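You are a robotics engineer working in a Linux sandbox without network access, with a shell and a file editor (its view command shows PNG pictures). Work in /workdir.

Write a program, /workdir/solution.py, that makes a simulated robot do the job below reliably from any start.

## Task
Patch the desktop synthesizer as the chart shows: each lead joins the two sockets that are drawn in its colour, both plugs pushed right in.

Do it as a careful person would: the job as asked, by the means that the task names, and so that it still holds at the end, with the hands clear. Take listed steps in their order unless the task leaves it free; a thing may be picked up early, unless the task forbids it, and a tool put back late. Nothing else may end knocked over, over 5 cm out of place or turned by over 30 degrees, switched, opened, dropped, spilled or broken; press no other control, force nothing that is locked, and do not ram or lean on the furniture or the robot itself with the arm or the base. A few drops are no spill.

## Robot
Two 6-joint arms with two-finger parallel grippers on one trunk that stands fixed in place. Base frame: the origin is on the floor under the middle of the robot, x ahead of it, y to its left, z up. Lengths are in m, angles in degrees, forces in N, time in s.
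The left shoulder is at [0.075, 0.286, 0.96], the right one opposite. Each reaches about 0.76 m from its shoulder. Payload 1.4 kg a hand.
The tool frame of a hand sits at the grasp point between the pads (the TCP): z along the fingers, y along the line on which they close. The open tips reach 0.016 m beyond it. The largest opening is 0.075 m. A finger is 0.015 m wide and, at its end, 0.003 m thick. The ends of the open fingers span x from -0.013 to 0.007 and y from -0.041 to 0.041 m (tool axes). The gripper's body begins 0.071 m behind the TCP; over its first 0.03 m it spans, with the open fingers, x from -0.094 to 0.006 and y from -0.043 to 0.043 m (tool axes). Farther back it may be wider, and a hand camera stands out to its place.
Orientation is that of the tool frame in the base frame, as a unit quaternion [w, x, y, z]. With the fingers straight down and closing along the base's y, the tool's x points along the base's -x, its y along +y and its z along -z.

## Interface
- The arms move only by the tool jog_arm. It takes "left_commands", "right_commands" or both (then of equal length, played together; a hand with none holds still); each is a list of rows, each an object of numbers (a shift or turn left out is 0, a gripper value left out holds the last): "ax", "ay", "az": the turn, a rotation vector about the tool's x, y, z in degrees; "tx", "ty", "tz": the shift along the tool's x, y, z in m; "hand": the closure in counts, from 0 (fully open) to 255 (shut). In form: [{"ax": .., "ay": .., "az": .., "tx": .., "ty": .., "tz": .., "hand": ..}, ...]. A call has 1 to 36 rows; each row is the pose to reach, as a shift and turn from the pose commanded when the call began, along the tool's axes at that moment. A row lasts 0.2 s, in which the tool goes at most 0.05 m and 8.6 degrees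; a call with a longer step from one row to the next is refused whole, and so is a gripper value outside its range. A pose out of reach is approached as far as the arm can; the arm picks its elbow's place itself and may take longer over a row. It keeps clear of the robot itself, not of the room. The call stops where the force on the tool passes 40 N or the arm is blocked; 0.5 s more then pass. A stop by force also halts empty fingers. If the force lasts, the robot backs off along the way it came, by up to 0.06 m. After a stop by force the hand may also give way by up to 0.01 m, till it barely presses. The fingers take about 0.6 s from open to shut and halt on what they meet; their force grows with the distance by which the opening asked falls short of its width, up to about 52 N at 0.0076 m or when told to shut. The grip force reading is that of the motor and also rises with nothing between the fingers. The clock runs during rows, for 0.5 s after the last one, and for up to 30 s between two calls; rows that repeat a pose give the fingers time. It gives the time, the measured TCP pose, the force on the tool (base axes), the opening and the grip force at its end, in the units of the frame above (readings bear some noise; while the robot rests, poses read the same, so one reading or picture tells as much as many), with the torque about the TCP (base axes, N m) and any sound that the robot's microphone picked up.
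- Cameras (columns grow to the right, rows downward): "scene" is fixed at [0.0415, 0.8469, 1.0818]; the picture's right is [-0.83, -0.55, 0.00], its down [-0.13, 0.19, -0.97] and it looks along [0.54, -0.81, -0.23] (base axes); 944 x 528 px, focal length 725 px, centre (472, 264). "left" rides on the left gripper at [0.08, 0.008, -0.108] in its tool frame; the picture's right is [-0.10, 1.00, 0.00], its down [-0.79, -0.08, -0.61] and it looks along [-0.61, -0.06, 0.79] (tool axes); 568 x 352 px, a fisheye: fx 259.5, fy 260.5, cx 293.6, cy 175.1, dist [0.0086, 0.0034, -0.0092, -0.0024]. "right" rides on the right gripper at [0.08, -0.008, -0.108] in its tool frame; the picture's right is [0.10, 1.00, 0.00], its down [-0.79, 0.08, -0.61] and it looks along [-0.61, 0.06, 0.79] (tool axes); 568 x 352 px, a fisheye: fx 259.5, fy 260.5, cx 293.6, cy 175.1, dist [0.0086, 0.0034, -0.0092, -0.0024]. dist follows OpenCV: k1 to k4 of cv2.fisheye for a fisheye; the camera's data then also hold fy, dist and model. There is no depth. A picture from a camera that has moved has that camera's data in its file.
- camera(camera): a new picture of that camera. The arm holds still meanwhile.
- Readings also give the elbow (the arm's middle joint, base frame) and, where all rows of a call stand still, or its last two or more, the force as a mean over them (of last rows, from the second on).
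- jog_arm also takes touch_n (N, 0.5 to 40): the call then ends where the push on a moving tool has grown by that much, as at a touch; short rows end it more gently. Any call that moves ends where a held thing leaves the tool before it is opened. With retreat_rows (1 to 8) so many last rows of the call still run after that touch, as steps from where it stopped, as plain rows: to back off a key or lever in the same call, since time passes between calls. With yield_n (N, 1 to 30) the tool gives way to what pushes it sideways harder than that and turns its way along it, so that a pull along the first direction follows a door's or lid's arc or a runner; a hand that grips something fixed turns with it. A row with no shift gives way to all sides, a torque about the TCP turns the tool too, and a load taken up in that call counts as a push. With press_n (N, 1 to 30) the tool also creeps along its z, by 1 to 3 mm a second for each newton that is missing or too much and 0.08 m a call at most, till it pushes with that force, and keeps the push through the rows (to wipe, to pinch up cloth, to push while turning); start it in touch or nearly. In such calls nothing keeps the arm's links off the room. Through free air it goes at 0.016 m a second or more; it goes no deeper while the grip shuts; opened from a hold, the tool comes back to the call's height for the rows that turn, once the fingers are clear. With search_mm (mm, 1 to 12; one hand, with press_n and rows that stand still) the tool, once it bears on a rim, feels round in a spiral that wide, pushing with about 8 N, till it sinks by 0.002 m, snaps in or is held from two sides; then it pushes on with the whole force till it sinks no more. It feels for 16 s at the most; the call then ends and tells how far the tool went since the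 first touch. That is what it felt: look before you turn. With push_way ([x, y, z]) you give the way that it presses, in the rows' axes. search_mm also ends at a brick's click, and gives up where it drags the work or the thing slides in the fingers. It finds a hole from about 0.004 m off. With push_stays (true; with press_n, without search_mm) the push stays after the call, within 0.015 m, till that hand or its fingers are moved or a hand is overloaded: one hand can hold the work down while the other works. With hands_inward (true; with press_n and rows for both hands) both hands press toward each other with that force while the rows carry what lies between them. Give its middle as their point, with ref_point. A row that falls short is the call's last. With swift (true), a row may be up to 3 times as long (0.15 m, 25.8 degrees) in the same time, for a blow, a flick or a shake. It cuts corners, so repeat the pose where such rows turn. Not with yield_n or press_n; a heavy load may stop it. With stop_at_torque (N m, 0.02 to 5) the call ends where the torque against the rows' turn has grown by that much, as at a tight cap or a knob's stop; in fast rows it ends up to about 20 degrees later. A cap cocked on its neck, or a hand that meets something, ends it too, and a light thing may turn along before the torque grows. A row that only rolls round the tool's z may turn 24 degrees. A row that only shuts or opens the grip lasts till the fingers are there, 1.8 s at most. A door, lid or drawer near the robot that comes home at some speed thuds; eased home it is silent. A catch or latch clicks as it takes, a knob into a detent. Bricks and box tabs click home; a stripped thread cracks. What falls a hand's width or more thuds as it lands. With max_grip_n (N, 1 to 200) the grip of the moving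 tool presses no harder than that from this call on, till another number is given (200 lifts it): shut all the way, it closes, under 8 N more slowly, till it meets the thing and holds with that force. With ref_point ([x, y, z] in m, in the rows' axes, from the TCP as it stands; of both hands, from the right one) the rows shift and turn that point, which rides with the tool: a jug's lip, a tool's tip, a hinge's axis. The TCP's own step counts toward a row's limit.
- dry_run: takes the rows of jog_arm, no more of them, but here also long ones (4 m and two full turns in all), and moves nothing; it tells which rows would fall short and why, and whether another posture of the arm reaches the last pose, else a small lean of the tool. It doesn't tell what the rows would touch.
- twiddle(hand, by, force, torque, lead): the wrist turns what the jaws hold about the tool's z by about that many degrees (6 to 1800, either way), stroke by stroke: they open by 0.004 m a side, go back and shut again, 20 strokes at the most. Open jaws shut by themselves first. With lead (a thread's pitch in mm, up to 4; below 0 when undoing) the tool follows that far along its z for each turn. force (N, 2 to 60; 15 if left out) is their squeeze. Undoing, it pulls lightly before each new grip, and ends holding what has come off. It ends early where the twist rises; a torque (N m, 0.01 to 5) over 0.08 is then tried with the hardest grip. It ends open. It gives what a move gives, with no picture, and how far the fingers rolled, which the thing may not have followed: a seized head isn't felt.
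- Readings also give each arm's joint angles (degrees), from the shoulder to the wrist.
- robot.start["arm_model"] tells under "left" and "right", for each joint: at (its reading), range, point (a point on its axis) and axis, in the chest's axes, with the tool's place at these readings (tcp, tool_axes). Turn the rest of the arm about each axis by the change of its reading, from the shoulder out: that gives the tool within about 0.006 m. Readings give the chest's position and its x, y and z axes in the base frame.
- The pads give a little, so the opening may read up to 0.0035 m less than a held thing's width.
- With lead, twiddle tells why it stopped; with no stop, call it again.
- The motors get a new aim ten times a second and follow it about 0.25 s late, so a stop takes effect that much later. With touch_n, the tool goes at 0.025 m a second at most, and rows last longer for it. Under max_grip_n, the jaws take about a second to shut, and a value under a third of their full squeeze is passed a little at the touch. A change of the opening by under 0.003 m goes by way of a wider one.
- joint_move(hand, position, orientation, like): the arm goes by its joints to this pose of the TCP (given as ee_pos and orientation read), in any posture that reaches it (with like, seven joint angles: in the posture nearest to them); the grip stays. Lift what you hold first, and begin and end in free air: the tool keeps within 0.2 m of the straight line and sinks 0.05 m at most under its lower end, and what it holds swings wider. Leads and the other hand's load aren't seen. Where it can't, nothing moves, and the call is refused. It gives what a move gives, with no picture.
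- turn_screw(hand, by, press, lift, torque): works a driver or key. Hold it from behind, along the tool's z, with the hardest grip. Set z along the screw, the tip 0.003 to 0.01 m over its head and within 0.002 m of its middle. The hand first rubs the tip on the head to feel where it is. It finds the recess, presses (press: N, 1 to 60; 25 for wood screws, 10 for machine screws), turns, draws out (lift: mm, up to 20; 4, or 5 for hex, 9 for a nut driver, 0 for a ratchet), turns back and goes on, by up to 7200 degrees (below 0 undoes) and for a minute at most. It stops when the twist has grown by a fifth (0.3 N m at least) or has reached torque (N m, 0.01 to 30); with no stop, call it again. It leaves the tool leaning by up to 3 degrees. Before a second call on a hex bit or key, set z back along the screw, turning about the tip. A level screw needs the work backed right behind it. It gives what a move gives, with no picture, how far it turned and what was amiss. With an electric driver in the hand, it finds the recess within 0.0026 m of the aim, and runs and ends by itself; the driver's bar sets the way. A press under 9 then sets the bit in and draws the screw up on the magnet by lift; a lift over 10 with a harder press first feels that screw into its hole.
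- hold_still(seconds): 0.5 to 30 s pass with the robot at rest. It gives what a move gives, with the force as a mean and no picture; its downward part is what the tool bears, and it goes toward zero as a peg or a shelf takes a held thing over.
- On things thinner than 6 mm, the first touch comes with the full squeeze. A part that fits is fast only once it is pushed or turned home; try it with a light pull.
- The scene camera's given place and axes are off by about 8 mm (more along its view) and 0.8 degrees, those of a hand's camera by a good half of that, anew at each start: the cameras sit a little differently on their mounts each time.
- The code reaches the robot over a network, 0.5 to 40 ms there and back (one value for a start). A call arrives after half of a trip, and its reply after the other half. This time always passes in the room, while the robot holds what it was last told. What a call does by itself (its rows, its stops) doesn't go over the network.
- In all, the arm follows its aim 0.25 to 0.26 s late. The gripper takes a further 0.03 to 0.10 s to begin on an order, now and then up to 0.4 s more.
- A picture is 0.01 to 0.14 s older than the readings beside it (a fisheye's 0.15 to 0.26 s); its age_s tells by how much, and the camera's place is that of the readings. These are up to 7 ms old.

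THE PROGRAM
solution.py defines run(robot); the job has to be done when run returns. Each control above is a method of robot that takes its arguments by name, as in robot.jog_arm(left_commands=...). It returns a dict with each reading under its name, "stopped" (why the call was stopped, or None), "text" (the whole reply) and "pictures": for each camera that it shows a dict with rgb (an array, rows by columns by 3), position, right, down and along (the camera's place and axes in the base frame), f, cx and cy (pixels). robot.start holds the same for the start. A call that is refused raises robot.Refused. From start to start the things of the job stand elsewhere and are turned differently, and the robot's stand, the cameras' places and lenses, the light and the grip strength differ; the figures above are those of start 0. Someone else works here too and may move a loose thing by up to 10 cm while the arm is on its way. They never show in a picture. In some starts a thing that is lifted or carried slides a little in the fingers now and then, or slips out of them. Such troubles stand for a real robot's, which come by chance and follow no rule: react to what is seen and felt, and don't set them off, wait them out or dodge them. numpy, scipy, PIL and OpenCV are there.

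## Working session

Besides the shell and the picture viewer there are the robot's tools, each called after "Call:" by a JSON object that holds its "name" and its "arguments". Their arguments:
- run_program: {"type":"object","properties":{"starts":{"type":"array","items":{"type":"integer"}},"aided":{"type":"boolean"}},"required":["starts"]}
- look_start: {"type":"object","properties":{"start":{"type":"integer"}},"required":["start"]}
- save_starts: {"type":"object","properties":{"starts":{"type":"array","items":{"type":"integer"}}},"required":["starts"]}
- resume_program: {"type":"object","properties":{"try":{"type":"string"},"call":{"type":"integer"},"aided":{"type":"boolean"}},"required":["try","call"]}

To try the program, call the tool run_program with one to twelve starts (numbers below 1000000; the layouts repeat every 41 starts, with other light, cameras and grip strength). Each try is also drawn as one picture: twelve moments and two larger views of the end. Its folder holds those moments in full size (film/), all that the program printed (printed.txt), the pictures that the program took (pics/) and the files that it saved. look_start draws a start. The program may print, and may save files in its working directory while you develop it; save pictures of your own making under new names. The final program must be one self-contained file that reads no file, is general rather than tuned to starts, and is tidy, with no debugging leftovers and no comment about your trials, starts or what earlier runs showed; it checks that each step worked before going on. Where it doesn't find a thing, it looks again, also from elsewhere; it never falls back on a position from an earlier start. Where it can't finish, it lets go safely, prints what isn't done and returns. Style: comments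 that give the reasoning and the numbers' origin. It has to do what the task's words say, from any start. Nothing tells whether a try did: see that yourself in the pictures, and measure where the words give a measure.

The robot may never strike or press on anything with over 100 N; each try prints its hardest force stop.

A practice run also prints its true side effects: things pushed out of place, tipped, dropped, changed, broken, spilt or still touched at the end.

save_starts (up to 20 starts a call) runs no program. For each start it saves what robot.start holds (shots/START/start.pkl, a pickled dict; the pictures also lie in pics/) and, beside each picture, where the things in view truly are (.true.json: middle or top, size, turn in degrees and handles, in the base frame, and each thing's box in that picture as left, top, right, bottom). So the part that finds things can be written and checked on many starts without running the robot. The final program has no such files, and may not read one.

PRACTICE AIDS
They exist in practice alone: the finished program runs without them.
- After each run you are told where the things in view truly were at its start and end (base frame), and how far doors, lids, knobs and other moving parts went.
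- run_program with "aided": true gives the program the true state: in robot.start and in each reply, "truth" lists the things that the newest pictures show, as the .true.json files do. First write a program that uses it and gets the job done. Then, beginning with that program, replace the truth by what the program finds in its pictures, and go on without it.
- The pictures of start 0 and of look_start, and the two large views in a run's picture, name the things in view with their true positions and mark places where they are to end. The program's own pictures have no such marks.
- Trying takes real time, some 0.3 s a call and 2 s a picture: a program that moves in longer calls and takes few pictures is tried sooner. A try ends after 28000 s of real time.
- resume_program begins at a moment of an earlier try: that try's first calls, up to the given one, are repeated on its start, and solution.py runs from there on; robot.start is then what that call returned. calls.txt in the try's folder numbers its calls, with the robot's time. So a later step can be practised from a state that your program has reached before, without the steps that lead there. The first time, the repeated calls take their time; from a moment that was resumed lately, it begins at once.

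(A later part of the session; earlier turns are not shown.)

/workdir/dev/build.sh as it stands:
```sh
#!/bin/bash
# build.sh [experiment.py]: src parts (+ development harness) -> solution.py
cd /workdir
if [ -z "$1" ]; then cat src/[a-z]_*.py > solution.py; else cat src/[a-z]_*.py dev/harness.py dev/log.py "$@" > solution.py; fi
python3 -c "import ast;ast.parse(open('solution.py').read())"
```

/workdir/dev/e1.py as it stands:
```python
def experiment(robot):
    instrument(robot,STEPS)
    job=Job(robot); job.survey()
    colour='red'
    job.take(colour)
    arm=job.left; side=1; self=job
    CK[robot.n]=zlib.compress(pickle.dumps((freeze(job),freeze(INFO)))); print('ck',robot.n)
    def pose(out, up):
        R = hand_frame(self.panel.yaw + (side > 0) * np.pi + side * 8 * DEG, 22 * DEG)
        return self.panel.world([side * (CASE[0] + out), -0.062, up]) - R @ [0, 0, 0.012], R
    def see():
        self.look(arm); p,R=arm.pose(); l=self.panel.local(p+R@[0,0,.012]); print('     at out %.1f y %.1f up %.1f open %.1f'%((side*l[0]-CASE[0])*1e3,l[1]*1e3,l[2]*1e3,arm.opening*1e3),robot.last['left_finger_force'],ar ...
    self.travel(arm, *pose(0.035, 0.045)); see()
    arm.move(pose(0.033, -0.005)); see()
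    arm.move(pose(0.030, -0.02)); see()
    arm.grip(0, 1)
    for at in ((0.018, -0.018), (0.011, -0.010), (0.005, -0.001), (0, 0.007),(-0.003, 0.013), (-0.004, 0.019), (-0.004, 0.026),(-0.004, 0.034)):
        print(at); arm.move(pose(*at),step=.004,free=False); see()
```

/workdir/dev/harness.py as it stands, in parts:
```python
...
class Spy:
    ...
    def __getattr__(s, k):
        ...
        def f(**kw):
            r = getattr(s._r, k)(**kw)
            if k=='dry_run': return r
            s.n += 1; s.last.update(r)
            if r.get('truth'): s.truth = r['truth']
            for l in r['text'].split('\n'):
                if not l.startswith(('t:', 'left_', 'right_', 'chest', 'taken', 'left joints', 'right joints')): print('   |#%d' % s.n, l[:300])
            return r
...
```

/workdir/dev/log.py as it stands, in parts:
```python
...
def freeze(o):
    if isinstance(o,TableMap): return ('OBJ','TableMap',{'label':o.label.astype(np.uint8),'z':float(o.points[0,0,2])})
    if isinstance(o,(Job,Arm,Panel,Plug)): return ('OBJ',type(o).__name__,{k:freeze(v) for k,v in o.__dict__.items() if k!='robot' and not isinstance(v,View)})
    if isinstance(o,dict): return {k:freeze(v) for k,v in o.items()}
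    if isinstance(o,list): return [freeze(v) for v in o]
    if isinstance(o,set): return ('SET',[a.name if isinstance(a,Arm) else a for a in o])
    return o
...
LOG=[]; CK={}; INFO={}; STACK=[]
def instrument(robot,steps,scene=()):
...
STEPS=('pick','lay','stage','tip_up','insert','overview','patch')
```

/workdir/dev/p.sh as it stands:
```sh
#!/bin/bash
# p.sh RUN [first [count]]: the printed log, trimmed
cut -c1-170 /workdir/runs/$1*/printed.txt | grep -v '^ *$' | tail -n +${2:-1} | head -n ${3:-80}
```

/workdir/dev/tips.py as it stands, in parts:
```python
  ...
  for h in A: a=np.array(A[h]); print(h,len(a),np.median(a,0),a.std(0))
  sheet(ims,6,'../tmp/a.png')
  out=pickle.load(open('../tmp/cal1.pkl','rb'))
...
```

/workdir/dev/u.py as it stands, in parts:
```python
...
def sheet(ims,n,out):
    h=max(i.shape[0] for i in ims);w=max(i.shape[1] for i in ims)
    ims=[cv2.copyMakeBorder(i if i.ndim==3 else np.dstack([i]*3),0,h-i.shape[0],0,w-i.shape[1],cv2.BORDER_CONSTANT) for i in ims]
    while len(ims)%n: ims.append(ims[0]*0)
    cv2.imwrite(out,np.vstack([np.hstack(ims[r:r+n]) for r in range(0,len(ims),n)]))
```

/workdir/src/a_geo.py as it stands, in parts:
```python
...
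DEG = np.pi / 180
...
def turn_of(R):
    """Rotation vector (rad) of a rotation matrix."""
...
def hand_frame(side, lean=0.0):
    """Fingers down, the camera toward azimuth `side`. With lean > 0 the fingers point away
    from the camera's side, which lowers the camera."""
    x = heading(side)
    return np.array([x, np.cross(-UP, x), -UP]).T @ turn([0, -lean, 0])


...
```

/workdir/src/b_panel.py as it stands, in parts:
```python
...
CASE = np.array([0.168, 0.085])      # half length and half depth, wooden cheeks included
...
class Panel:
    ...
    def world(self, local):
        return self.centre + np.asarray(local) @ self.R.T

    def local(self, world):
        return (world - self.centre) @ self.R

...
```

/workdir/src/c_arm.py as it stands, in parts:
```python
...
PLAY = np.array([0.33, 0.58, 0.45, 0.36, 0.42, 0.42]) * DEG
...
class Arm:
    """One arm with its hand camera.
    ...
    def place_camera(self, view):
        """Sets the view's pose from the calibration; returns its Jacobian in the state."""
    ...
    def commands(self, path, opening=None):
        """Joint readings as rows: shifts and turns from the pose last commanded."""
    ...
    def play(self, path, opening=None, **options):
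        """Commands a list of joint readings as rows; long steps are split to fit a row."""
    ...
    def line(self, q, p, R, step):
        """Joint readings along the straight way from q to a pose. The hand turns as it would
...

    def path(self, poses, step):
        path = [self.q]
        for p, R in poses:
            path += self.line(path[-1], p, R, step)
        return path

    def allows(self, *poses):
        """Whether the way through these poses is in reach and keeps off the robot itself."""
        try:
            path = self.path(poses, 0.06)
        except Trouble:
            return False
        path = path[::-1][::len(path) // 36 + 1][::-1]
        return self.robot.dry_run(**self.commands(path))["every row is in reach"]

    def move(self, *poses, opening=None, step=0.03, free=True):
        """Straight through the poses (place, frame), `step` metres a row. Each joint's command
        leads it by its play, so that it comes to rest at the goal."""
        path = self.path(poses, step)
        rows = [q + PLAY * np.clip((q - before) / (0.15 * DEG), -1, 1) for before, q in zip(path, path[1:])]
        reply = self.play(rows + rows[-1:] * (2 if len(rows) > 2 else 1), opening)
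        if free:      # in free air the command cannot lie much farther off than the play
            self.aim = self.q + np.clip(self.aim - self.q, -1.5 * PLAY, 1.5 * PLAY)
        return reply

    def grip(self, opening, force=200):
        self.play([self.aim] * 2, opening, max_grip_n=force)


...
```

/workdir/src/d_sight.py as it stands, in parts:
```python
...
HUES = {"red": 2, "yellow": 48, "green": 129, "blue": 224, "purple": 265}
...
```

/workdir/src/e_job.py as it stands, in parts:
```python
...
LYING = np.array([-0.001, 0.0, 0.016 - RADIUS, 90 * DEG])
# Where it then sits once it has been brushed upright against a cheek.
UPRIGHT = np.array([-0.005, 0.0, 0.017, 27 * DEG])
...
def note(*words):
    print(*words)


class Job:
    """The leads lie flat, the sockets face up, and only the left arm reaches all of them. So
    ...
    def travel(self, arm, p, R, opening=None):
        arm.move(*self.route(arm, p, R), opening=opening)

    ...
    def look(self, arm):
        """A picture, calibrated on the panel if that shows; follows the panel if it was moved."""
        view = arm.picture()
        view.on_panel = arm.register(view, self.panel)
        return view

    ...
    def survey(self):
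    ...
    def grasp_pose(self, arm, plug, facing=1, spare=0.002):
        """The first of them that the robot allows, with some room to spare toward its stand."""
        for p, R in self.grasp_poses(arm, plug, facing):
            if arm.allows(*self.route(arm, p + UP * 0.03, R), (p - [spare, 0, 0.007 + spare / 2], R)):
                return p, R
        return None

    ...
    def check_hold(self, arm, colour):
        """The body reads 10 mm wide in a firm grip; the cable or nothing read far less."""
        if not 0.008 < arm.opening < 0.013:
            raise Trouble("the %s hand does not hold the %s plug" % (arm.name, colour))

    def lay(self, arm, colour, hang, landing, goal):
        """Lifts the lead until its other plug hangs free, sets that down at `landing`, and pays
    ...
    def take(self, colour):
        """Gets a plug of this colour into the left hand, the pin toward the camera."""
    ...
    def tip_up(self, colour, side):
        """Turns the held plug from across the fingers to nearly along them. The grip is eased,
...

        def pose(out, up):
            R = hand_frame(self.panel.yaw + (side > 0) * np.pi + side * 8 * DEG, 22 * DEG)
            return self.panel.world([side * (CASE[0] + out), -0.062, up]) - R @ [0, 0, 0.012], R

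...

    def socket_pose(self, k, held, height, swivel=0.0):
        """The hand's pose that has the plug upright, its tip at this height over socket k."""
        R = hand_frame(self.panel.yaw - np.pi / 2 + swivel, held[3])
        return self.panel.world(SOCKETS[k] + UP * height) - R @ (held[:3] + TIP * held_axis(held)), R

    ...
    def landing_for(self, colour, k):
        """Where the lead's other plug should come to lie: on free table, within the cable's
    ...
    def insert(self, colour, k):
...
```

```bash
cd /workdir && sed -i 's/return self.robot.dry_run(\*\*self.commands(path))\["every row is in reach"\]/return "fall short" not in self.robot.dry_run(**self.commands(path))["text"]/' src/c_arm.py && python3 - <<'E'
p='dev/harness.py'; s=open(p).read()
s=s.replace("if k=='dry_run': return r","if k=='dry_run':\n                s.n += 1\n                if 'every row is in reach' not in r['text']: print('   |#%d dry'%s.n, r['text'][:150].replace('\\n',' '))\n                return r")
open(p,'w').write(s)
E
dev/build.sh dev/e1.py
```

```text
(no output)
```

Call:
{"name": "run_program", "arguments": {"starts": [3], "aided": true}}

```text
start 3: the program ran to its end; ended at 58 s after 40 calls; force stops 0; side effects: none; picture: runs/026_start3/film.png
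truly, at the start (base frame, m): red patch lead middle [0.414, -0.12, 0.743]; red patch plug middle [0.239, -0.153, 0.745], turned -75.0 degrees; red patch plug middle [0.588, -0.087, 0.745], turned 105.0 degrees; blue patch lead middle [0.445, -0.185, 0.743]; blue patch plug middle [0.267, -0.185, 0.745], turned -85.0 degrees; blue patch plug middle [0.623, -0.185, 0.745], turned 94.0 degrees; green patch lead middle [0.445, -0.21, 0.743]; green patch plug middle [0.267, -0.21, 0.745], turned -84.0 degrees; green patch plug middle [0.623, -0.21, 0.745], turned 94.0 degrees; yellow patch lead middle [0.445, -0.235, 0.743]; yellow patch plug middle [0.267, -0.235, 0.745], turned -84.0 degrees; yellow patch plug middle [0.623, -0.235, 0.745], turned 95.0 degrees; purple patch lead middle [0.458, -0.269, 0.743]; purple patch plug middle [0.28, -0.269, 0.745], turned -85.0 degrees; purple patch plug middle [0.636, -0.269, 0.745], turned 94.0 degrees; desktop synthesizer middle [0.479, 0.301, 0.767], turned -76.0 degrees
truly, at the end (base frame, m): red patch lead middle [0.414, -0.12, 0.743]; red patch plug middle [0.239, -0.153, 0.745], turned -75.0 degrees; red patch plug middle [0.588, -0.087, 0.745], turned 105.0 degrees; blue patch lead middle [0.445, -0.185, 0.743]; blue patch plug middle [0.267, -0.185, 0.745], turned -85.0 degrees; blue patch plug middle [0.623, -0.185, 0.745], turned 94.0 degrees; green patch lead middle [0.445, -0.21, 0.743]; green patch plug middle [0.267, -0.21, 0.745], turned -84.0 degrees; green patch plug middle [0.623, -0.21, 0.745], turned 94.0 degrees; yellow patch lead middle [0.445, -0.235, 0.743]; yellow patch plug middle [0.267, -0.235, 0.745], turned -84.0 degrees; yellow patch plug middle [0.623, -0.235, 0.745], turned 95.0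 degrees; purple patch lead middle [0.458, -0.269, 0.743]; purple patch plug middle [0.28, -0.269, 0.745], turned -85.0 degrees; purple patch plug middle [0.636, -0.269, 0.745], turned 94.0 degrees
```

```bash
cd /workdir && dev/p.sh 026 9
```

```text
   |#24 dry left hand would fall short: row 21 (row 21: the arm would meet the robot's body; short by 0.011 m and 0.0 degrees; no clear posture reaches the last p
#25 pick left red [ 0.223 -0.166]/-169
   |#26 dry left hand would fall short: row 20 (row 20: the arm would meet the robot's body; short by 0.007 m and 0.0 degrees; no clear posture reaches the last p
#29      l6 e0/0 h0 red [-11.4   7.4  71.4] tilt 90 lean -8
   |#30 dry left hand would fall short: row 4 (row 4: the arm would meet the robot's body; short by 0.009 m and 0.0 degrees; no clear posture reaches the last pos
#33      l7 e0/0 h0 red [-6.3  3.3 37.8] tilt 90 lean -8
   |#34 dry left hand would fall short: row 4 (row 4: the arm would meet the robot's body; short by 0.011 m and 0.0 degrees; no clear posture reaches the last pos
#37      l8 e0/0 h0 red [-3.4  0.6 16.2] tilt 90 lean -8
   |#38 dry left hand would fall short: row 4 (row 4: the arm would meet the robot's body; short by 0.013 m and 0.0 degrees; no clear posture reaches the last pos
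   |#40 left hand out of reach, approached as far as the arm can: row 1 (row 1: the arm would meet the robot's body; short by 0.007 m and 0.0 degrees)
#40 !! pick: the left arm was stopped: out of reach
  File "solution.py", line 1250, in g
    try: r=f(self,*a,**k)
  File "solution.py", line 1000, in pick
    arm.move((np.r_[p[:2], ground + 0.016 - 0.005], R), step=0.01, free=False)
  File "solution.py", line 499, in move
    reply = self.play(rows + rows[-1:] * (2 if len(rows) > 2 else 1), opening)
  File "solution.py", line 461, in play
    raise Trouble("the %s arm was stopped: %s" % (self.name, reply["stopped"] or "out of reach"))
<run_path>.Trouble: the left arm was stopped: out of reach
calls 40
```

```bash
cd /workdir && python3 - <<'E'
p='src/c_arm.py'; s=open(p).read()
old=s[s.index("    def path(self"):s.index("    def grip(")]
new='''    def path(self, poses, step):
        """Joint commands straight through the poses (place, frame), `step` metres a row. Each
        joint's command leads it by its play, so that it comes to rest at the goal."""
        path = [self.q]
        for p, R in poses:
            path += self.line(path[-1], p, R, step)
        return [q + PLAY * np.clip((q - before) / (0.15 * DEG), -1, 1) for before, q in zip(path, path[1:])]

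    def allows(self, *poses):
        """Whether the way through these poses is in reach and keeps off the robot itself."""
        try:
            path = self.path(poses, 0.06)
        except Trouble:
            return False
        path = path[::-1][::len(path) // 36 + 1][::-1]
        return "fall short" not in self.robot.dry_run(**self.commands(path))["text"]

    def move(self, *poses, opening=None, step=0.03, free=True):
        path = self.path(poses, step)
        reply = self.play(path + path[-1:] * (2 if len(path) > 2 else 1), opening)
        if free:      # in free air the command cannot lie much farther off than the play
            self.aim = self.q + np.clip(self.aim - self.q, -1.5 * PLAY, 1.5 * PLAY)
        return reply

'''
s=s.replace(old,new)
open(p,'w').write(s)
p='src/e_job.py'; s=open(p).read()
s=s.replace("(p - [spare, 0, 0.007 + spare / 2], R)","(p - [spare, 0, 0.007 + spare], R)")
open(p,'w').write(s)
E
dev/build.sh dev/e1.py
```

```text
(no output)
```

Call:
{"name": "run_program", "arguments": {"starts": [3], "aided": true}}

```text
start 3: the program ran to its end; ended at 85 s after 67 calls; force stops 0; side effects: pat red a is still touched; picture: runs/027_start3/film.png
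truly, at the start (base frame, m): red patch lead middle [0.414, -0.12, 0.743]; red patch plug middle [0.239, -0.153, 0.745], turned -75.0 degrees; red patch plug middle [0.588, -0.087, 0.745], turned 105.0 degrees; blue patch lead middle [0.445, -0.185, 0.743]; blue patch plug middle [0.267, -0.185, 0.745], turned -85.0 degrees; blue patch plug middle [0.623, -0.185, 0.745], turned 94.0 degrees; green patch lead middle [0.445, -0.21, 0.743]; green patch plug middle [0.267, -0.21, 0.745], turned -84.0 degrees; green patch plug middle [0.623, -0.21, 0.745], turned 94.0 degrees; yellow patch lead middle [0.445, -0.235, 0.743]; yellow patch plug middle [0.267, -0.235, 0.745], turned -84.0 degrees; yellow patch plug middle [0.623, -0.235, 0.745], turned 95.0 degrees; purple patch lead middle [0.458, -0.269, 0.743]; purple patch plug middle [0.28, -0.269, 0.745], turned -85.0 degrees; purple patch plug middle [0.636, -0.269, 0.745], turned 94.0 degrees; desktop synthesizer middle [0.479, 0.301, 0.767], turned -76.0 degrees
truly, at the end (base frame, m): red patch lead middle [0.542, 0.012, 0.816]; red patch plug middle [0.461, 0.119, 0.809], turned -69.0 degrees; red patch plug middle [0.653, -0.104, 0.748], turned 136.0 degrees; blue patch lead middle [0.445, -0.185, 0.743]; blue patch plug middle [0.267, -0.185, 0.745], turned -85.0 degrees; blue patch plug middle [0.623, -0.185, 0.745], turned 94.0 degrees; green patch lead middle [0.445, -0.21, 0.743]; green patch plug middle [0.267, -0.21, 0.745], turned -84.0 degrees; green patch plug middle [0.623, -0.21, 0.745], turned 94.0 degrees; yellow patch lead middle [0.445, -0.235, 0.743]; yellow patch plug middle [0.267, -0.235, 0.745], turned -84.0 degrees; yellow patch plug middle [0.623, -0.235, 0.745], turned 95.0 degrees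; purple patch lead middle [0.458, -0.269, 0.743]; purple patch plug middle [0.28, -0.269, 0.745], turned -85.0 degrees; purple patch plug middle [0.636, -0.269, 0.745], turned 94.0 degrees; desktop synthesizer middle [0.479, 0.301, 0.767], turned -76.0 degrees
```

```bash
cd /workdir && dev/p.sh 027 9 | grep -v dry
```

```text
#26 pick left red [ 0.222 -0.166]/-169
#30      l6 e0/0 h0 red [-14.5   7.5  72.6] tilt 90 lean -8
#34      l7 e0/0 h0 red [-6.2  5.3 40.3] tilt 90 lean -8
#38      l8 e0/0 h0 red [ 0.1  1.6 19.8] tilt 90 lean -8
ck 44
#46      l9 e23/23 h0 red [ 2.   0.6 14. ] tilt 52 lean 23
     at out 38.4 y -62.0 up 49.1 open 10.1 55.3 [-0.2  0.7  1.2]
#48      l10 e29/29 h1 red [ 2.2  0.7 13.5] tilt 52 lean 23
     at out 35.3 y -59.0 up -0.3 open 9.9 54.7 [ 0.  -0.6  1.1]
#50      l11 e31/31 h1 red [ 1.6  0.5 13.5] tilt 52 lean 22
     at out 29.9 y -61.9 up -17.5 open 9.9 55.0 [-3.3  0.1  1.6]
(0.018, -0.018)
#53      l12 e33/33 h2 red [ 1.1  0.6 12.5] tilt 52 lean 23
     at out 21.3 y -62.9 up -20.6 open 10.8 5.0 [ 0.7 -1.7 -0.6]
(0.011, -0.01)
#55      l13 e33/33 h2 red [ 1.6  0.2 13.3] tilt 49 lean 24
     at out 20.5 y -62.3 up -8.6 open 10.8 5.1 [ 3.5 -2.8 -2.7]
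(0.005, -0.001)
#57      l14 e33/33 h3 red [ 1.2  0.1 13.7] tilt 44 lean 24
     at out 18.2 y -60.8 up -0.4 open 10.8 5.2 [ 1.2 -3.5 -1.8]
(0, 0.007)
#59      l15 e34/34 h3 red [ 0.5  0.1 15.7] tilt 34 lean 25
     at out 13.6 y -61.2 up 8.1 open 10.8 5.4 [ 1.7 -2.9 -1.1]
(-0.003, 0.013)
#61      l16 e34/34 h3 red [-1.1  0.  16.6] tilt 25 lean 24
     at out 8.6 y -61.6 up 15.2 open 10.8 5.1 [ 1.5 -2.9 -1.9]
(-0.004, 0.019)
#63      l17 e35/35 h3 red [-2.5  0.1 18.3] tilt 16 lean 24
     at out 3.6 y -62.2 up 18.3 open 10.8 4.7 [ 3.2 -2.9 -1.4]
(-0.004, 0.026)
#65      l18 e35/35 h3 red [-2.3 -0.  17.8] tilt 15 lean 23
     at out 3.0 y -61.8 up 24.9 open 10.8 4.4 [ 0.4 -2.1 -2.4]
(-0.004, 0.034)
#67      l19 e36/36 h3 red [-2.4  0.6 18.7] tilt 15 lean 23
     at out -0.4 y -62.8 up 32.8 open 10.8 4.8 [ 0.4 -0.8 -2.4]
calls 67
```

```bash
cd /workdir && python3 - <<'E'
p='src/e_job.py'; s=open(p).read()
old=s[s.index("        def pose(out, up):\n            R = hand_frame(self.panel.yaw + (side"):s.index("    def socket_pose(")]
new='''        def pose(out, up, lean=22):
            """The pivot so many mm beside and above the cheek's top edge."""
            R = hand_frame(self.panel.yaw + (side > 0) * np.pi + side * 8 * DEG, lean * DEG)
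            return self.panel.world([side * (CASE[0] + out * 1e-3), -0.062, up * 1e-3]) - R @ PIVOT, R

        self.travel(arm, *pose(45, 50))
        self.look(arm)
        self.check_hold(arm, colour)
        arm.move(pose(43, 0))
        self.look(arm)
        arm.move(pose(40, -15))
        arm.grip(0, 1)
        # The turn takes some 3 N, for which the arm yields about 1 cm: the path lies inside
        # the plug's arc, and what is still missing at its end is made up by measurement.
        goal, aim = np.array([8.0, 25.0]), np.array([3.0, 24.0])
        way = [pose(25, -13), pose(16, -4), pose(10, 6, 21), pose(6, 15, 19)]
        for _ in range(4):
            arm.move(*way, pose(*aim, 16), step=0.004, free=False)
            self.look(arm)
            p, R = arm.pose()
            x, _, z = self.panel.local(p + R @ PIVOT) * 1e3
            reached = np.array([side * x - CASE[0] * 1e3, z])
            note("   reached", reached.round(1), "aim", aim.round(1))
            if reached[0] < goal[0] + 1.5:
                break
            aim, way = aim + np.clip(goal - reached, -8, 8), []
        arm.grip(0)
        arm.move(pose(20, 40, 16), pose(20, 70, 0))
        self.look(arm)
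        self.check_hold(arm, colour)

'''
s=s.replace(old,new)
s=s.replace("# Where it then sits once","PIVOT = np.array([-0.009, 0.0, 0.011])      # in a light grip it turns about this point of the pads\n# Where it then sits once")
open(p,'w').write(s)
E
cat > dev/e3.py <<'E'
def experiment(robot):
    instrument(robot,STEPS)
    job=Job(robot); job.survey()
    colour=max(HUES,key=lambda c: job.seen[c][0].centre[1] if job.seen[c] else -9)
    job.take(colour); job.tip_up(colour,1)
    back=job.chart[colour][0]
    job.lay(job.left, colour, 0.25, job.landing_for(colour, back), job.socket_pose(back, UPRIGHT, 0.05))
    job.insert(colour, back)
E
dev/build.sh dev/e3.py
```

```text
(no output)
```

Call:
{"name": "run_program", "arguments": {"starts": [1,2,4,5], "aided": true}}

```text
start 1: the program ran to its end; ended at 48 s after 34 calls; force stops 0; side effects: none; picture: runs/028_start1/film.png
truly, at the start (base frame, m): red patch lead middle [0.394, -0.141, 0.743]; red patch plug middle [0.216, -0.143, 0.745], turned -85.0 degrees; red patch plug middle [0.572, -0.139, 0.745], turned 95.0 degrees; blue patch lead middle [0.395, -0.185, 0.743]; blue patch plug middle [0.217, -0.185, 0.745], turned -85.0 degrees; blue patch plug middle [0.573, -0.185, 0.745], turned 94.0 degrees; green patch lead middle [0.395, -0.21, 0.743]; green patch plug middle [0.217, -0.21, 0.745], turned -84.0 degrees; green patch plug middle [0.573, -0.21, 0.745], turned 94.0 degrees; yellow patch lead middle [0.395, -0.235, 0.743]; yellow patch plug middle [0.217, -0.235, 0.745], turned -84.0 degrees; yellow patch plug middle [0.573, -0.235, 0.745], turned 95.0 degrees; purple patch lead middle [0.395, -0.26, 0.743]; purple patch plug middle [0.217, -0.26, 0.745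], turned -84.0 degrees; purple patch plug middle [0.573, -0.26, 0.745], turned 95.0 degrees; desktop synthesizer middle [0.396, 0.298, 0.767], turned -68.0 degrees
truly, at the end (base frame, m): red patch lead middle [0.394, -0.141, 0.743]; red patch plug middle [0.216, -0.143, 0.745], turned -85.0 degrees; red patch plug middle [0.572, -0.139, 0.745], turned 95.0 degrees; blue patch lead middle [0.395, -0.185, 0.743]; blue patch plug middle [0.217, -0.185, 0.745], turned -85.0 degrees; blue patch plug middle [0.573, -0.185, 0.745], turned 94.0 degrees; green patch lead middle [0.395, -0.21, 0.743]; green patch plug middle [0.217, -0.21, 0.745], turned -84.0 degrees; green patch plug middle [0.573, -0.21, 0.745], turned 94.0 degrees; yellow patch lead middle [0.395, -0.235, 0.743]; yellow patch plug middle [0.217, -0.235, 0.745], turned -84.0 degrees; yellow patch plug middle [0.573, -0.235, 0.745], turned 95.0 degrees; purple patch lead middle [0.395, -0.26, 0.743]; purple patch plug middle [0.217, -0.26, 0.745], turned -84.0 degrees; purple patch plug middle [0.573, -0.26, 0.745], turned 95.0 degrees; desktop synthesizer middle [0.396, 0.298, 0.767], turned -68.0 degrees

start 2: the program ran to its end; ended at 75 s after 48 calls; force stops 0; side effects: pat red a is still touched; pat red lead is still touched; picture: runs/028_start2/film.png
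truly, at the start (base frame, m): red patch lead middle [0.517, -0.058, 0.743]; red patch plug middle [0.346, -0.006, 0.745], turned -102.0 degrees; red patch plug middle [0.687, -0.109, 0.745], turned 77.0 degrees; blue patch lead middle [0.545, -0.185, 0.743]; blue patch plug middle [0.367, -0.185, 0.745], turned -85.0 degrees; blue patch plug middle [0.723, -0.185, 0.745], turned 94.0 degrees; green patch lead middle [0.545, -0.21, 0.743]; green patch plug middle [0.367, -0.21, 0.745], turned -84.0 degrees; green patch plug middle [0.723, -0.21, 0.745], turned 94.0 degrees; yellow patch lead middle [0.545, -0.235, 0.743]; yellow patch plug middle [0.367, -0.235, 0.745], turned -84.0 degrees; yellow patch plug middle [0.723, -0.235, 0.745], turned 95.0 degrees; purple patch lead middle [0.545, -0.26, 0.743]; purple patch plug middle [0.367, -0.26, 0.745], turned -84.0 degrees; purple patch plug middle [0.723, -0.26, 0.745], turned 95.0 degrees; desktop synthesizer middle [0.558, 0.255, 0.767], turned -86.0 degrees
truly, at the end (base frame, m): red patch lead middle [0.587, -0.027, 0.808]; red patch plug middle [0.508, 0.077, 0.8], turned -80.0 degrees; red patch plug middle [0.715, -0.127, 0.747], turned 148.0 degrees; blue patch lead middle [0.545, -0.185, 0.743]; blue patch plug middle [0.367, -0.185, 0.745], turned -85.0 degrees; blue patch plug middle [0.723, -0.185, 0.745], turned 94.0 degrees; green patch lead middle [0.545, -0.21, 0.743]; green patch plug middle [0.367, -0.21, 0.745], turned -84.0 degrees; green patch plug middle [0.723, -0.21, 0.745], turned 94.0 degrees; yellow patch lead middle [0.545, -0.235, 0.743]; yellow patch plug middle [0.367, -0.235, 0.745], turned -84.0 degrees; yellow patch plug middle [0.723, -0.235, 0.745], turned 95.0 degrees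; purple patch lead middle [0.545, -0.26, 0.743]; purple patch plug middle [0.367, -0.26, 0.745], turned -84.0 degrees; purple patch plug middle [0.723, -0.26, 0.745], turned 95.0 degrees; desktop synthesizer middle [0.558, 0.255, 0.767], turned -86.0 degrees

start 4: the program ran to its end; ended at 196 s after 91 calls; force stops 0; side effects: pat synth is still touched; pat red a is still touched; picture: runs/028_start4/film.png
truly, at the start (base frame, m): red patch lead middle [0.564, -0.066, 0.743]; red patch plug middle [0.387, -0.076, 0.745], turned -82.0 degrees; red patch plug middle [0.742, -0.055, 0.745], turned 98.0 degrees; blue patch lead middle [0.595, -0.186, 0.743]; blue patch plug middle [0.417, -0.185, 0.745], turned -85.0 degrees; blue patch plug middle [0.773, -0.185, 0.745], turned 94.0 degrees; green patch lead middle [0.586, -0.114, 0.743]; green patch plug middle [0.409, -0.137, 0.745], turned -78.0 degrees; green patch plug middle [0.762, -0.091, 0.745], turned 101.0 degrees; yellow patch lead middle [0.586, -0.227, 0.743]; yellow patch plug middle [0.408, -0.23, 0.745], turned -85.0 degrees; yellow patch plug middle [0.764, -0.225, 0.745], turned 95.0 degrees; purple patch lead middle [0.595, -0.263, 0.743]; purple patch plug middle [0.417, -0.26, 0.745], turned -86.0 degrees; purple patch plug middle [0.773, -0.267, 0.745], turned 93.0 degrees; desktop synthesizer middle [0.558, 0.303, 0.767], turned -101.0 degrees
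truly, at the end (base frame, m): red patch lead middle [0.536, 0.428, 0.779]; red patch plug middle [0.589, 0.415, 0.804], turned 168.0 degrees; red patch plug middle [0.444, 0.322, 0.748], turned 3.0 degrees; blue patch lead middle [0.595, -0.186, 0.743]; blue patch plug middle [0.417, -0.185, 0.745], turned -85.0 degrees; blue patch plug middle [0.773, -0.185, 0.745], turned 94.0 degrees; green patch lead middle [0.586, -0.114, 0.743]; green patch plug middle [0.409, -0.137, 0.745], turned -78.0 degrees; green patch plug middle [0.762, -0.091, 0.745], turned 101.0 degrees; yellow patch lead middle [0.586, -0.227, 0.743]; yellow patch plug middle [0.408, -0.23, 0.745], turned -85.0 degrees; yellow patch plug middle [0.764, -0.225, 0.745], turned 95.0 degrees; purple patch lead middle [0.595, -0.263, 0.743]; purple patch plug middle [0.417, -0.26, 0.745], turned -86.0 degrees; purple patch plug middle [0.773, -0.267, 0.745], turned 93.0 degrees; desktop synthesizer middle [0.556, 0.31, 0.767], turned -102.0 degrees

start 5: the program ran to its end; ended at 134 s after 73 calls; force stops 0; side effects: none; picture: runs/028_start5/film.png
truly, at the start (base frame, m): red patch lead middle [0.449, -0.035, 0.743]; red patch plug middle [0.279, -0.086, 0.745], turned -69.0 degrees; red patch plug middle [0.62, 0.016, 0.745], turned 111.0 degrees; blue patch lead middle [0.414, -0.142, 0.743]; blue patch plug middle [0.238, -0.171, 0.745], turned -76.0 degrees; blue patch plug middle [0.589, -0.112, 0.745], turned 103.0 degrees; green patch lead middle [0.445, -0.21, 0.743]; green patch plug middle [0.267, -0.21, 0.745], turned -84.0 degrees; green patch plug middle [0.623, -0.21, 0.745], turned 94.0 degrees; yellow patch lead middle [0.445, -0.235, 0.743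]; yellow patch plug middle [0.267, -0.235, 0.745], turned -84.0 degrees; yellow patch plug middle [0.623, -0.235, 0.745], turned 95.0 degrees; purple patch lead middle [0.445, -0.26, 0.743]; purple patch plug middle [0.267, -0.26, 0.745], turned -84.0 degrees; purple patch plug middle [0.623, -0.26, 0.745], turned 95.0 degrees; desktop synthesizer middle [0.427, 0.277, 0.767], turned -109.0 degrees
truly, at the end (base frame, m): red patch lead middle [0.442, 0.407, 0.795]; red patch plug middle [0.466, 0.362, 0.795], turned -19.0 degrees; blue patch lead middle [0.414, -0.142, 0.743]; blue patch plug middle [0.238, -0.171, 0.745], turned -76.0 degrees; blue patch plug middle [0.589, -0.112, 0.745], turned 103.0 degrees; green patch lead middle [0.445, -0.21, 0.743]; green patch plug middle [0.267, -0.21, 0.745], turned -84.0 degrees; green patch plug middle [0.623, -0.21, 0.745], turned 94.0 degrees; yellow patch lead middle [0.445, -0.235, 0.743]; yellow patch plug middle [0.267, -0.235, 0.745], turned -84.0 degrees; yellow patch plug middle [0.623, -0.235, 0.745], turned 95.0 degrees; purple patch lead middle [0.445, -0.26, 0.743]; purple patch plug middle [0.267, -0.26, 0.745], turned -84.0 degrees; purple patch plug middle [0.623, -0.26, 0.745], turned 95.0 degrees; desktop synthesizer middle [0.427, 0.277, 0.767], turned -109.0 degrees; patch chart middle [0.73, 0.34, 0.873], turned -87.0 degrees
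```

```bash
cd /workdir && cat > dev/p.sh <<'E'
#!/bin/bash
# p.sh RUN [first [count]]: the printed logs, trimmed
for d in /workdir/runs/$1*; do echo "== $(basename $d)"; cut -c1-${W:-150} $d/printed.txt | grep -v '^ *$' | grep -v -E '^(red|yellow|green|blue|purple) \[|dry |^  File|^    (try|return|raise|r=|self\.|arm\.|reply|job\.)' | tail -n +${2:-1} | head -n ${3:-80}; done
E
dev/p.sh 028 4
```

```text
== 028_start1
#28 stage right red [ 0.229 -0.143]/-179 1
#28  pick right red [ 0.229 -0.143]/-179 1
#31      r6 e0/0 h0 red [-8.3  0.4 74.1] tilt 90 lean -0
#34      r7 e0/0 h0 red [ 5.1 -7.  37.8] tilt 90 lean 0
#34 !! pick: the red plug is no longer where it was
#34 !! stage: the red plug is no longer where it was
 job.take(colour); job.tip_up(colour,1)
<run_path>.Trouble: the red plug is no longer where it was
calls 34
== 028_start2
#24 pick left red [ 0.354 -0.01 ]/165
#27      l6 e0/5 h0 red [ 8.1 15.4 75.1] tilt 90 lean 0
#30      l7 e0/0 h0 red [-2.   4.8 38.6] tilt 90 lean 0
#33      l8 e0/0 h0 red [-4.9  0.6 21.2] tilt 90 lean -0
#37 tip_up red 1
#39      l9 e23/23 h1 red [-3.   1.2 12.4] tilt 69 lean 21
#41      l10 e27/27 h1 red [-2.7  1.3 11.9] tilt 69 lean 22
#45      l11 e32/32 h1 red [-5.1  2.  13.1] tilt 40 lean 19
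   reached [20.3 21.7] aim [ 3. 24.]
#47      l12 e35/35 h4 red [-8.7  1.8 15.8] tilt 11 lean 18
   reached [ 5.1 23.2] aim [-5.  27.3]
#48 !! tip_up: the left arm cannot reach [0.51  0.086 0.863]
,1)
    path = self.path(poses, step)
    path += self.line(path[-1], p, R, step)
<run_path>.Trouble: the left arm cannot reach [0.51  0.086 0.863]
calls 48
== 028_start4
#24 pick left red [ 0.361 -0.074]/-177
#27      l6 e0/0 h0 red [-4.4  6.3 74.7] tilt 90 lean 0
#30      l7 e0/0 h0 red [-0.4 18.3 33.4] tilt 90 lean 8
#33      l8 e0/0 h0 red [ 6.4 20.5 26.2] tilt 90 lean 9
#37 tip_up red 1
#39      l9 e3/22 h0 red [27.4  3.6  8.5] tilt 78 lean 22
#41      l10 e6/27 h0 red [27.1  4.6  7.3] tilt 81 lean 22
#45      l11 e5/28 h0 red [15.2  4.2 -3.1] tilt 135 lean 23
   reached [ 44.7 -13. ] aim [ 3. 24.]
#47      l12 e5/29 h0 red [13.5  4.3 -2.6] tilt 136 lean 23
   reached [39.4 -5.2] aim [-5. 32.]
#49      l13 e5/30 h0 red [12.   4.8 -1.7] tilt 135 lean 24
   reached [36.3 -1.8] aim [-13.  40.]
#51      l14 e4/32 h0 red [7.1 9.9 0.5] tilt 135 lean 24
   reached [28.4  3.4] aim [-21.  48.]
#54      l15 e5/34 h0 red [8.5 9.6 5.5] tilt 160 lean -0
#54 lay left red 0.25 [0.386 0.463 0.756]
#58 insert red 1
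#60      l16 e62/89 h0 red [-3.8 16.2  1.5] tilt 132 lean 27 off [-17.9  -7.   88. ]
#62      l17 e63/93 h0 red [-5.5 16.   2.6] tilt 133 lean 26 off [17.1 -7.4 47. ]
#64      l18 e58/88 h0 red [-6.4 16.2  2.2] tilt 133 lean 26 off [-18.1  -6.   37. ]
   |#65 the left tool went since the first touch: [0.0011, 0.0, 0.0001]
#66      l19 e52/81 h0 red [-7.  16.5  2.7] tilt 129 lean 30 off [-18.3  -5.   22. ]
#68      l20 e53/82 h0 red [-7.5 16.1  2.8] tilt 127 lean 32 off [-18.3  -5.   22. ]
#71      l21 e54/81 h0 red [-7.  15.9  2.2] tilt 134 lean 24 off [-17.8  -2.8  22. ]
#73      l22 e54/87 h0 red [-7.8 16.5  2.3] tilt 134 lean 24 off [-9.9 -6.3 22. ]
#75      l23 e48/90 h0 red [-7.7 15.   2.3] tilt 135 lean 24 off [ -8.1 -10.   22. ]
   |#76 the left tool went since the first touch: [0.0009, -0.0001, -0.0001]
#77      l24 e54/90 h0 red [-8.  16.5  2.1] tilt 134 lean 25 off [-8.3 -9.  22. ]
#79      l25 e53/90 h0 red [-7.2 16.   1.2] tilt 133 lean 25 off [ -8.1 -10.   22. ]
#82      l26 e53/87 h0 red [-7.5 16.7  2.7] tilt 134 lean 24 off [-9.7 -7.3 22. ]
#84      l27 e50/88 h0 red [-7.9 15.   3.5] tilt 134 lean 24 off [-10.1  -5.3  23. ]
#86      l28 e54/87 h0 red [-8.  16.8  3. ] tilt 133 lean 25 off [-13.7  -3.   24. ]
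   |#87 the left tool went since the first touch: [0.0002, -0.0003, 0.0]
#88      l29 e53/87 h0 red [-7.9 18.9  7.3] tilt 119 lean 39 off [-14.8  -2.2  22. ]
#90      l30 e50/87 h1 red [-6.8 17.3  5.7] tilt 117 lean 41 off [-14.6  -3.2  21. ]
#91 !! insert: the red plug does not go into socket 1
Traceback (most recent call last):
<run_path>.Trouble: the red plug does not go into socket 1
calls 91
== 028_start5
#21 pick left red [ 0.282 -0.086]/-162
#24      l5 e0/0 h0 red [-1.4  3.4 70.5] tilt 90 lean 0
#27      l6 e0/0 h0 red [-2.3  1.1 37.3] tilt 90 lean 0
#30      l7 e0/0 h0 red [-2.1  1.9 18.1] tilt 90 lean 0
#34 tip_up red 1
#36      l8 e22/22 h0 red [ 2.3 -1.3 11.2] tilt 70 lean 22
#38      l9 e27/27 h1 red [ 3.3 -0.9 11.5] tilt 69 lean 22
#42      l10 e35/35 h3 red [-3.2 -1.1 17.6] tilt 17 lean 18
   reached [10.8 22.5] aim [ 3. 24.]
#44      l11 e36/36 h3 red [-4.4 -0.6 17.5] tilt 13 lean 18
   reached [ 8.1 26.1] aim [ 0.2 26.5]
#47      l12 e32/32 h3 red [-4.7 -0.6 18. ] tilt 31 lean 0
#47 lay left red 0.25 [0.264 0.475 0.752]
#51 insert red 1
#53      l13 e86/88 h14 red [-7.   0.5 19. ] tilt 3 lean 28 off [-5.7  4.7 74. ]
#55      l14 e90/93 h15 red [-6.3  0.3 19.1] tilt 6 lean 25 off [-4.3  0.9 41. ]
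#57      l15 e88/92 h14 red [-6.8  0.4 19. ] tilt 6 lean 25 off [-2.8 -0.7 34. ]
#59      l16 e88/90 h14 red [-6.4 -0.2 18.8] tilt 7 lean 25 off [-1.2 -2.2 29. ]
   |#60 the left tool went since the first touch: [0.0017, -0.0009, -0.0002]
#61      l17 e86/89 h14 red [-6.4 -0.3 19. ] tilt 7 lean 25 off [-3.1  3.4 25. ]
#64      l18 e89/95 h15 red [-6.2 -0.4 18.3] tilt 7 lean 25 off [ 3.2  0.3 36. ]
#66      l19 e90/93 h9 red [-5.6 -0.4 18.3] tilt 7 lean 24 off [ 6.1 -5.  31. ]
#68      l20 e87/92 h13 red [-6.4 -0.3 19. ] tilt 7 lean 24 off [ 5.5 -3.1 29. ]
   |#69 the left tool went since the first touch: [0.0026, 0.0028, -0.0128]
   |#69 heard: snap
   |#69 stopped in row 3 (left hand): it sank and bears again, or is held from two sides; the commanded pose is now the measured one
#70      l21 e80/85 h13 red [-6.3  0.4 18.7] tilt 4 lean 27 off [-0.9  3.1 13. ]
#73      l22 e97/98 h14 
calls 73
```

```bash
cd /workdir/dev && python3 - <<'E'
from u import *
fs=sorted(glob.glob('../runs/028_start4/pics/*left.png'))[1:6]+sorted(glob.glob('../runs/028_start4/pics/*left.png'))[9:10]+sorted(glob.glob('../runs/028_start1/pics/*right.png'))[-3:]
ims=[]
for f in fs:
    im=cv2.resize(cv2.imread(f),None,fx=.8,fy=.8,interpolation=cv2.INTER_AREA); cv2.putText(im,f[8:18]+os.path.basename(f),(4,16),0,.5,(0,255,255),1); ims.append(im)
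sheet(ims,3,'../tmp/a.png')
E
```

```text
(no output)
```

View /workdir/tmp/a.png

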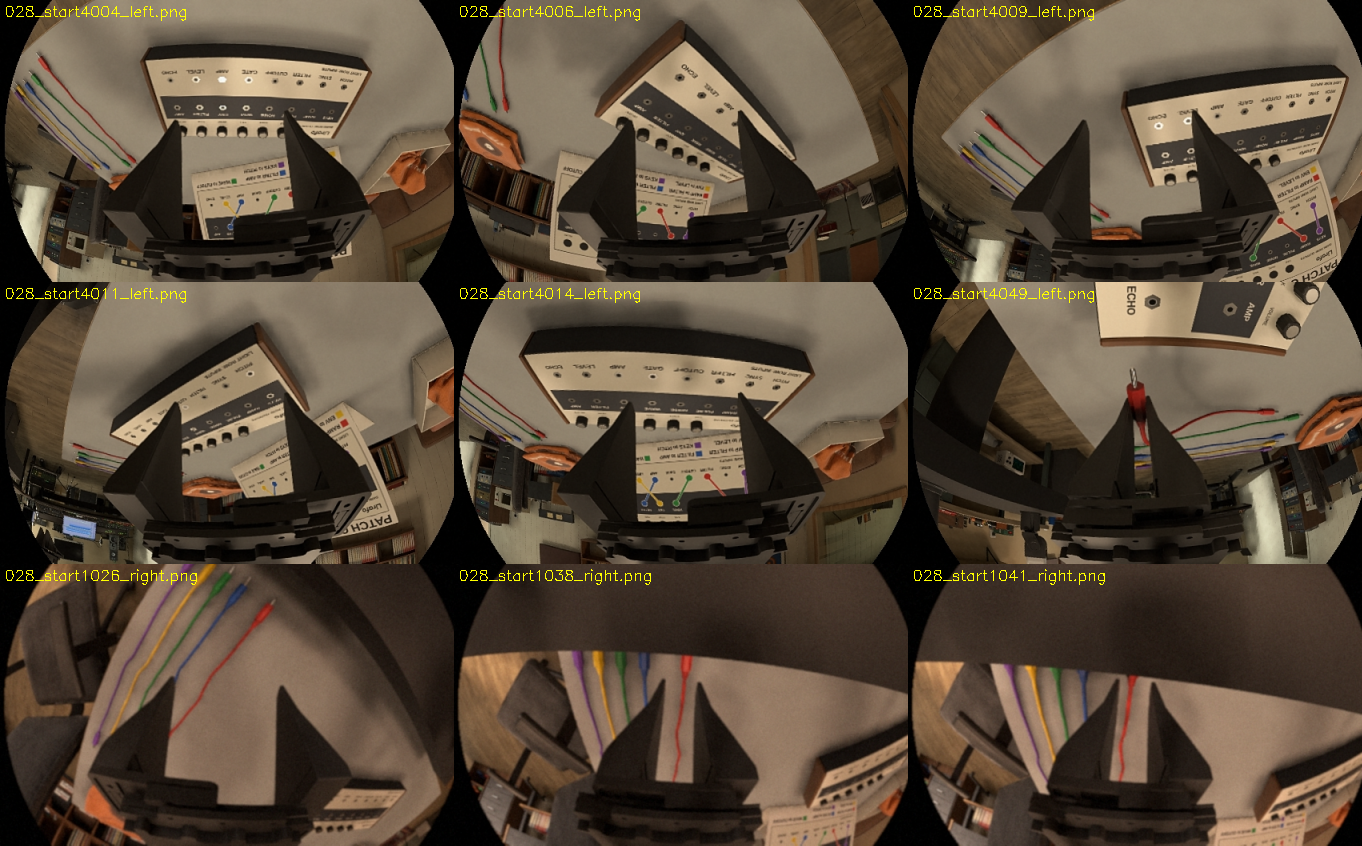

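```bash
cd /workdir && cat > dev/e4.py <<'E'
def experiment(robot):
    instrument(robot,STEPS)
    reg=Arm.register
    def reg2(arm,view,panel,reaches=(9,4,2.5),guess=None):
        arm.place_camera(view); R0,C0=view.R,view.C
        pre=pickle.dumps((freeze(arm),freeze(panel)))
        ok=reg(arm,view,panel,reaches,guess)
        print(view.tag,ok,'e%d/%d h%d'%(view.edges,view.expected,view.holes),'turn',(turn_of(view.R@R0.T)/DEG).round(1),'shift',((view.C-C0)*1e3).round(0), '' if guess is None else ((guess.centre-panel.centre).round(3),round((guess.yaw-panel.yaw)/DEG)))
        LOG.append(dict(tag=view.tag,pre=pre,R=view.R,C=view.C,guess=None if guess is None else (guess.centre,guess.yaw)))
        return ok
    Arm.register=reg2
    job=Job(robot); job.survey()
    print(job.panel.centre,job.panel.yaw/DEG)
    for a in (job.left,job.right): print((a.x[:15]/DEG).round(1),(a.x[15:]*1e3).round(1))
E
dev/build.sh dev/e4.py
```

```text
(no output)
```

Call:
{"name": "run_program", "arguments": {"starts": [4], "aided": true}}

```text
start 4: the program ran to its end; ended at 44 s after 22 calls; force stops 0; side effects: none; picture: runs/029_start4/film.png
truly, at the start (base frame, m): red patch lead middle [0.564, -0.066, 0.743]; red patch plug middle [0.387, -0.076, 0.745], turned -82.0 degrees; red patch plug middle [0.742, -0.055, 0.745], turned 98.0 degrees; blue patch lead middle [0.595, -0.186, 0.743]; blue patch plug middle [0.417, -0.185, 0.745], turned -85.0 degrees; blue patch plug middle [0.773, -0.185, 0.745], turned 94.0 degrees; green patch lead middle [0.586, -0.114, 0.743]; green patch plug middle [0.409, -0.137, 0.745], turned -78.0 degrees; green patch plug middle [0.762, -0.091, 0.745], turned 101.0 degrees; yellow patch lead middle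 [0.586, -0.227, 0.743]; yellow patch plug middle [0.408, -0.23, 0.745], turned -85.0 degrees; yellow patch plug middle [0.764, -0.225, 0.745], turned 95.0 degrees; purple patch lead middle [0.595, -0.263, 0.743]; purple patch plug middle [0.417, -0.26, 0.745], turned -86.0 degrees; purple patch plug middle [0.773, -0.267, 0.745], turned 93.0 degrees; desktop synthesizer middle [0.558, 0.303, 0.767], turned -101.0 degrees
truly, at the end (base frame, m): red patch lead middle [0.564, -0.066, 0.743]; red patch plug middle [0.387, -0.076, 0.745], turned -82.0 degrees; red patch plug middle [0.742, -0.055, 0.745], turned 98.0 degrees; blue patch lead middle [0.595, -0.186, 0.743]; blue patch plug middle [0.417, -0.185, 0.745], turned -85.0 degrees; blue patch plug middle [0.773, -0.185, 0.745], turned 94.0 degrees; green patch lead middle [0.586, -0.114, 0.743]; green patch plug middle [0.409, -0.137, 0.745], turned -78.0 degrees; green patch plug middle [0.762, -0.091, 0.745], turned 101.0 degrees; yellow patch lead middle [0.586, -0.227, 0.743]; yellow patch plug middle [0.408, -0.23, 0.745], turned -85.0 degrees; yellow patch plug middle [0.764, -0.225, 0.745], turned 95.0 degrees; purple patch lead middle [0.595, -0.263, 0.743]; purple patch plug middle [0.417, -0.26, 0.745], turned -86.0 degrees; purple patch plug middle [0.773, -0.267, 0.745], turned 93.0 degrees; desktop synthesizer middle [0.558, 0.303, 0.767], turned -101.0 degrees
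```

```bash
cd /workdir && dev/p.sh 029
```

```text
== 029_start4
chart: {'red': (1, 10), 'yellow': (5, 14), 'green': (4, 11), 'blue': (6, 13), 'purple': (0, 8)}
('left', 1) True e75/104 h0 turn [-0.6  0.2 -2.6] shift [-22.  -9.  23.] (array([0.008, 0.04 , 0.   ]), 3)
('left', 2) True e59/84 h0 turn [-0.8  1.1  0.2] shift [-2. -1. -5.] 
('left', 3) True e71/96 h1 turn [-0.3 -0.   0.6] shift [3. 5. 1.] 
('left', 4) True e62/89 h0 turn [-0.1 -1.  -0.4] shift [-7.  3.  0.] 
('left', 5) True e61/91 h0 turn [ 0.2 -0.5 -0. ] shift [-3.  1.  0.] 
('right', 1) True e100/104 h8 turn [-1.  -2.  -0.8] shift [-23.   9.   8.] (array([ 0.004, -0.012,  0.   ]), 0)
('right', 2) True e103/111 h2 turn [-0.5  0.3  0.2] shift [-2.  0. -2.] 
('right', 3) True e86/104 h7 turn [-0.1 -0.3 -0.2] shift [-0.  1.  2.] 
('right', 4) True e103/111 h4 turn [ 0.1 -0.1  0.1] shift [ 1. -0.  0.] 
#20 overview right [ 0.3  -0.15]
('right', 5) False e0/0 h0 turn [0. 0. 0.] shift [0. 0. 0.] 
#22      r5 e0/0 h0 
[0.541 0.311 0.79 ] -101.15045090519274
[-0.8  0.4  1.1 -2.  -2.2 -3.1 -0.  -0.   0.   0.   0.  -0.1 -0.3  0.2 -0. ] [ -1.6   1.9  -1.8 -26.8 -13.6  24.4]
[ 0.7 -1.  -0.1  0.8  2.4  0.   0.  -0.   0.  -0.  -0.  -0.1  0.3  0.   0. ] [  0.8  -1.4  -2.8 -19.7  11.5  -3.3]
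calls 22
```

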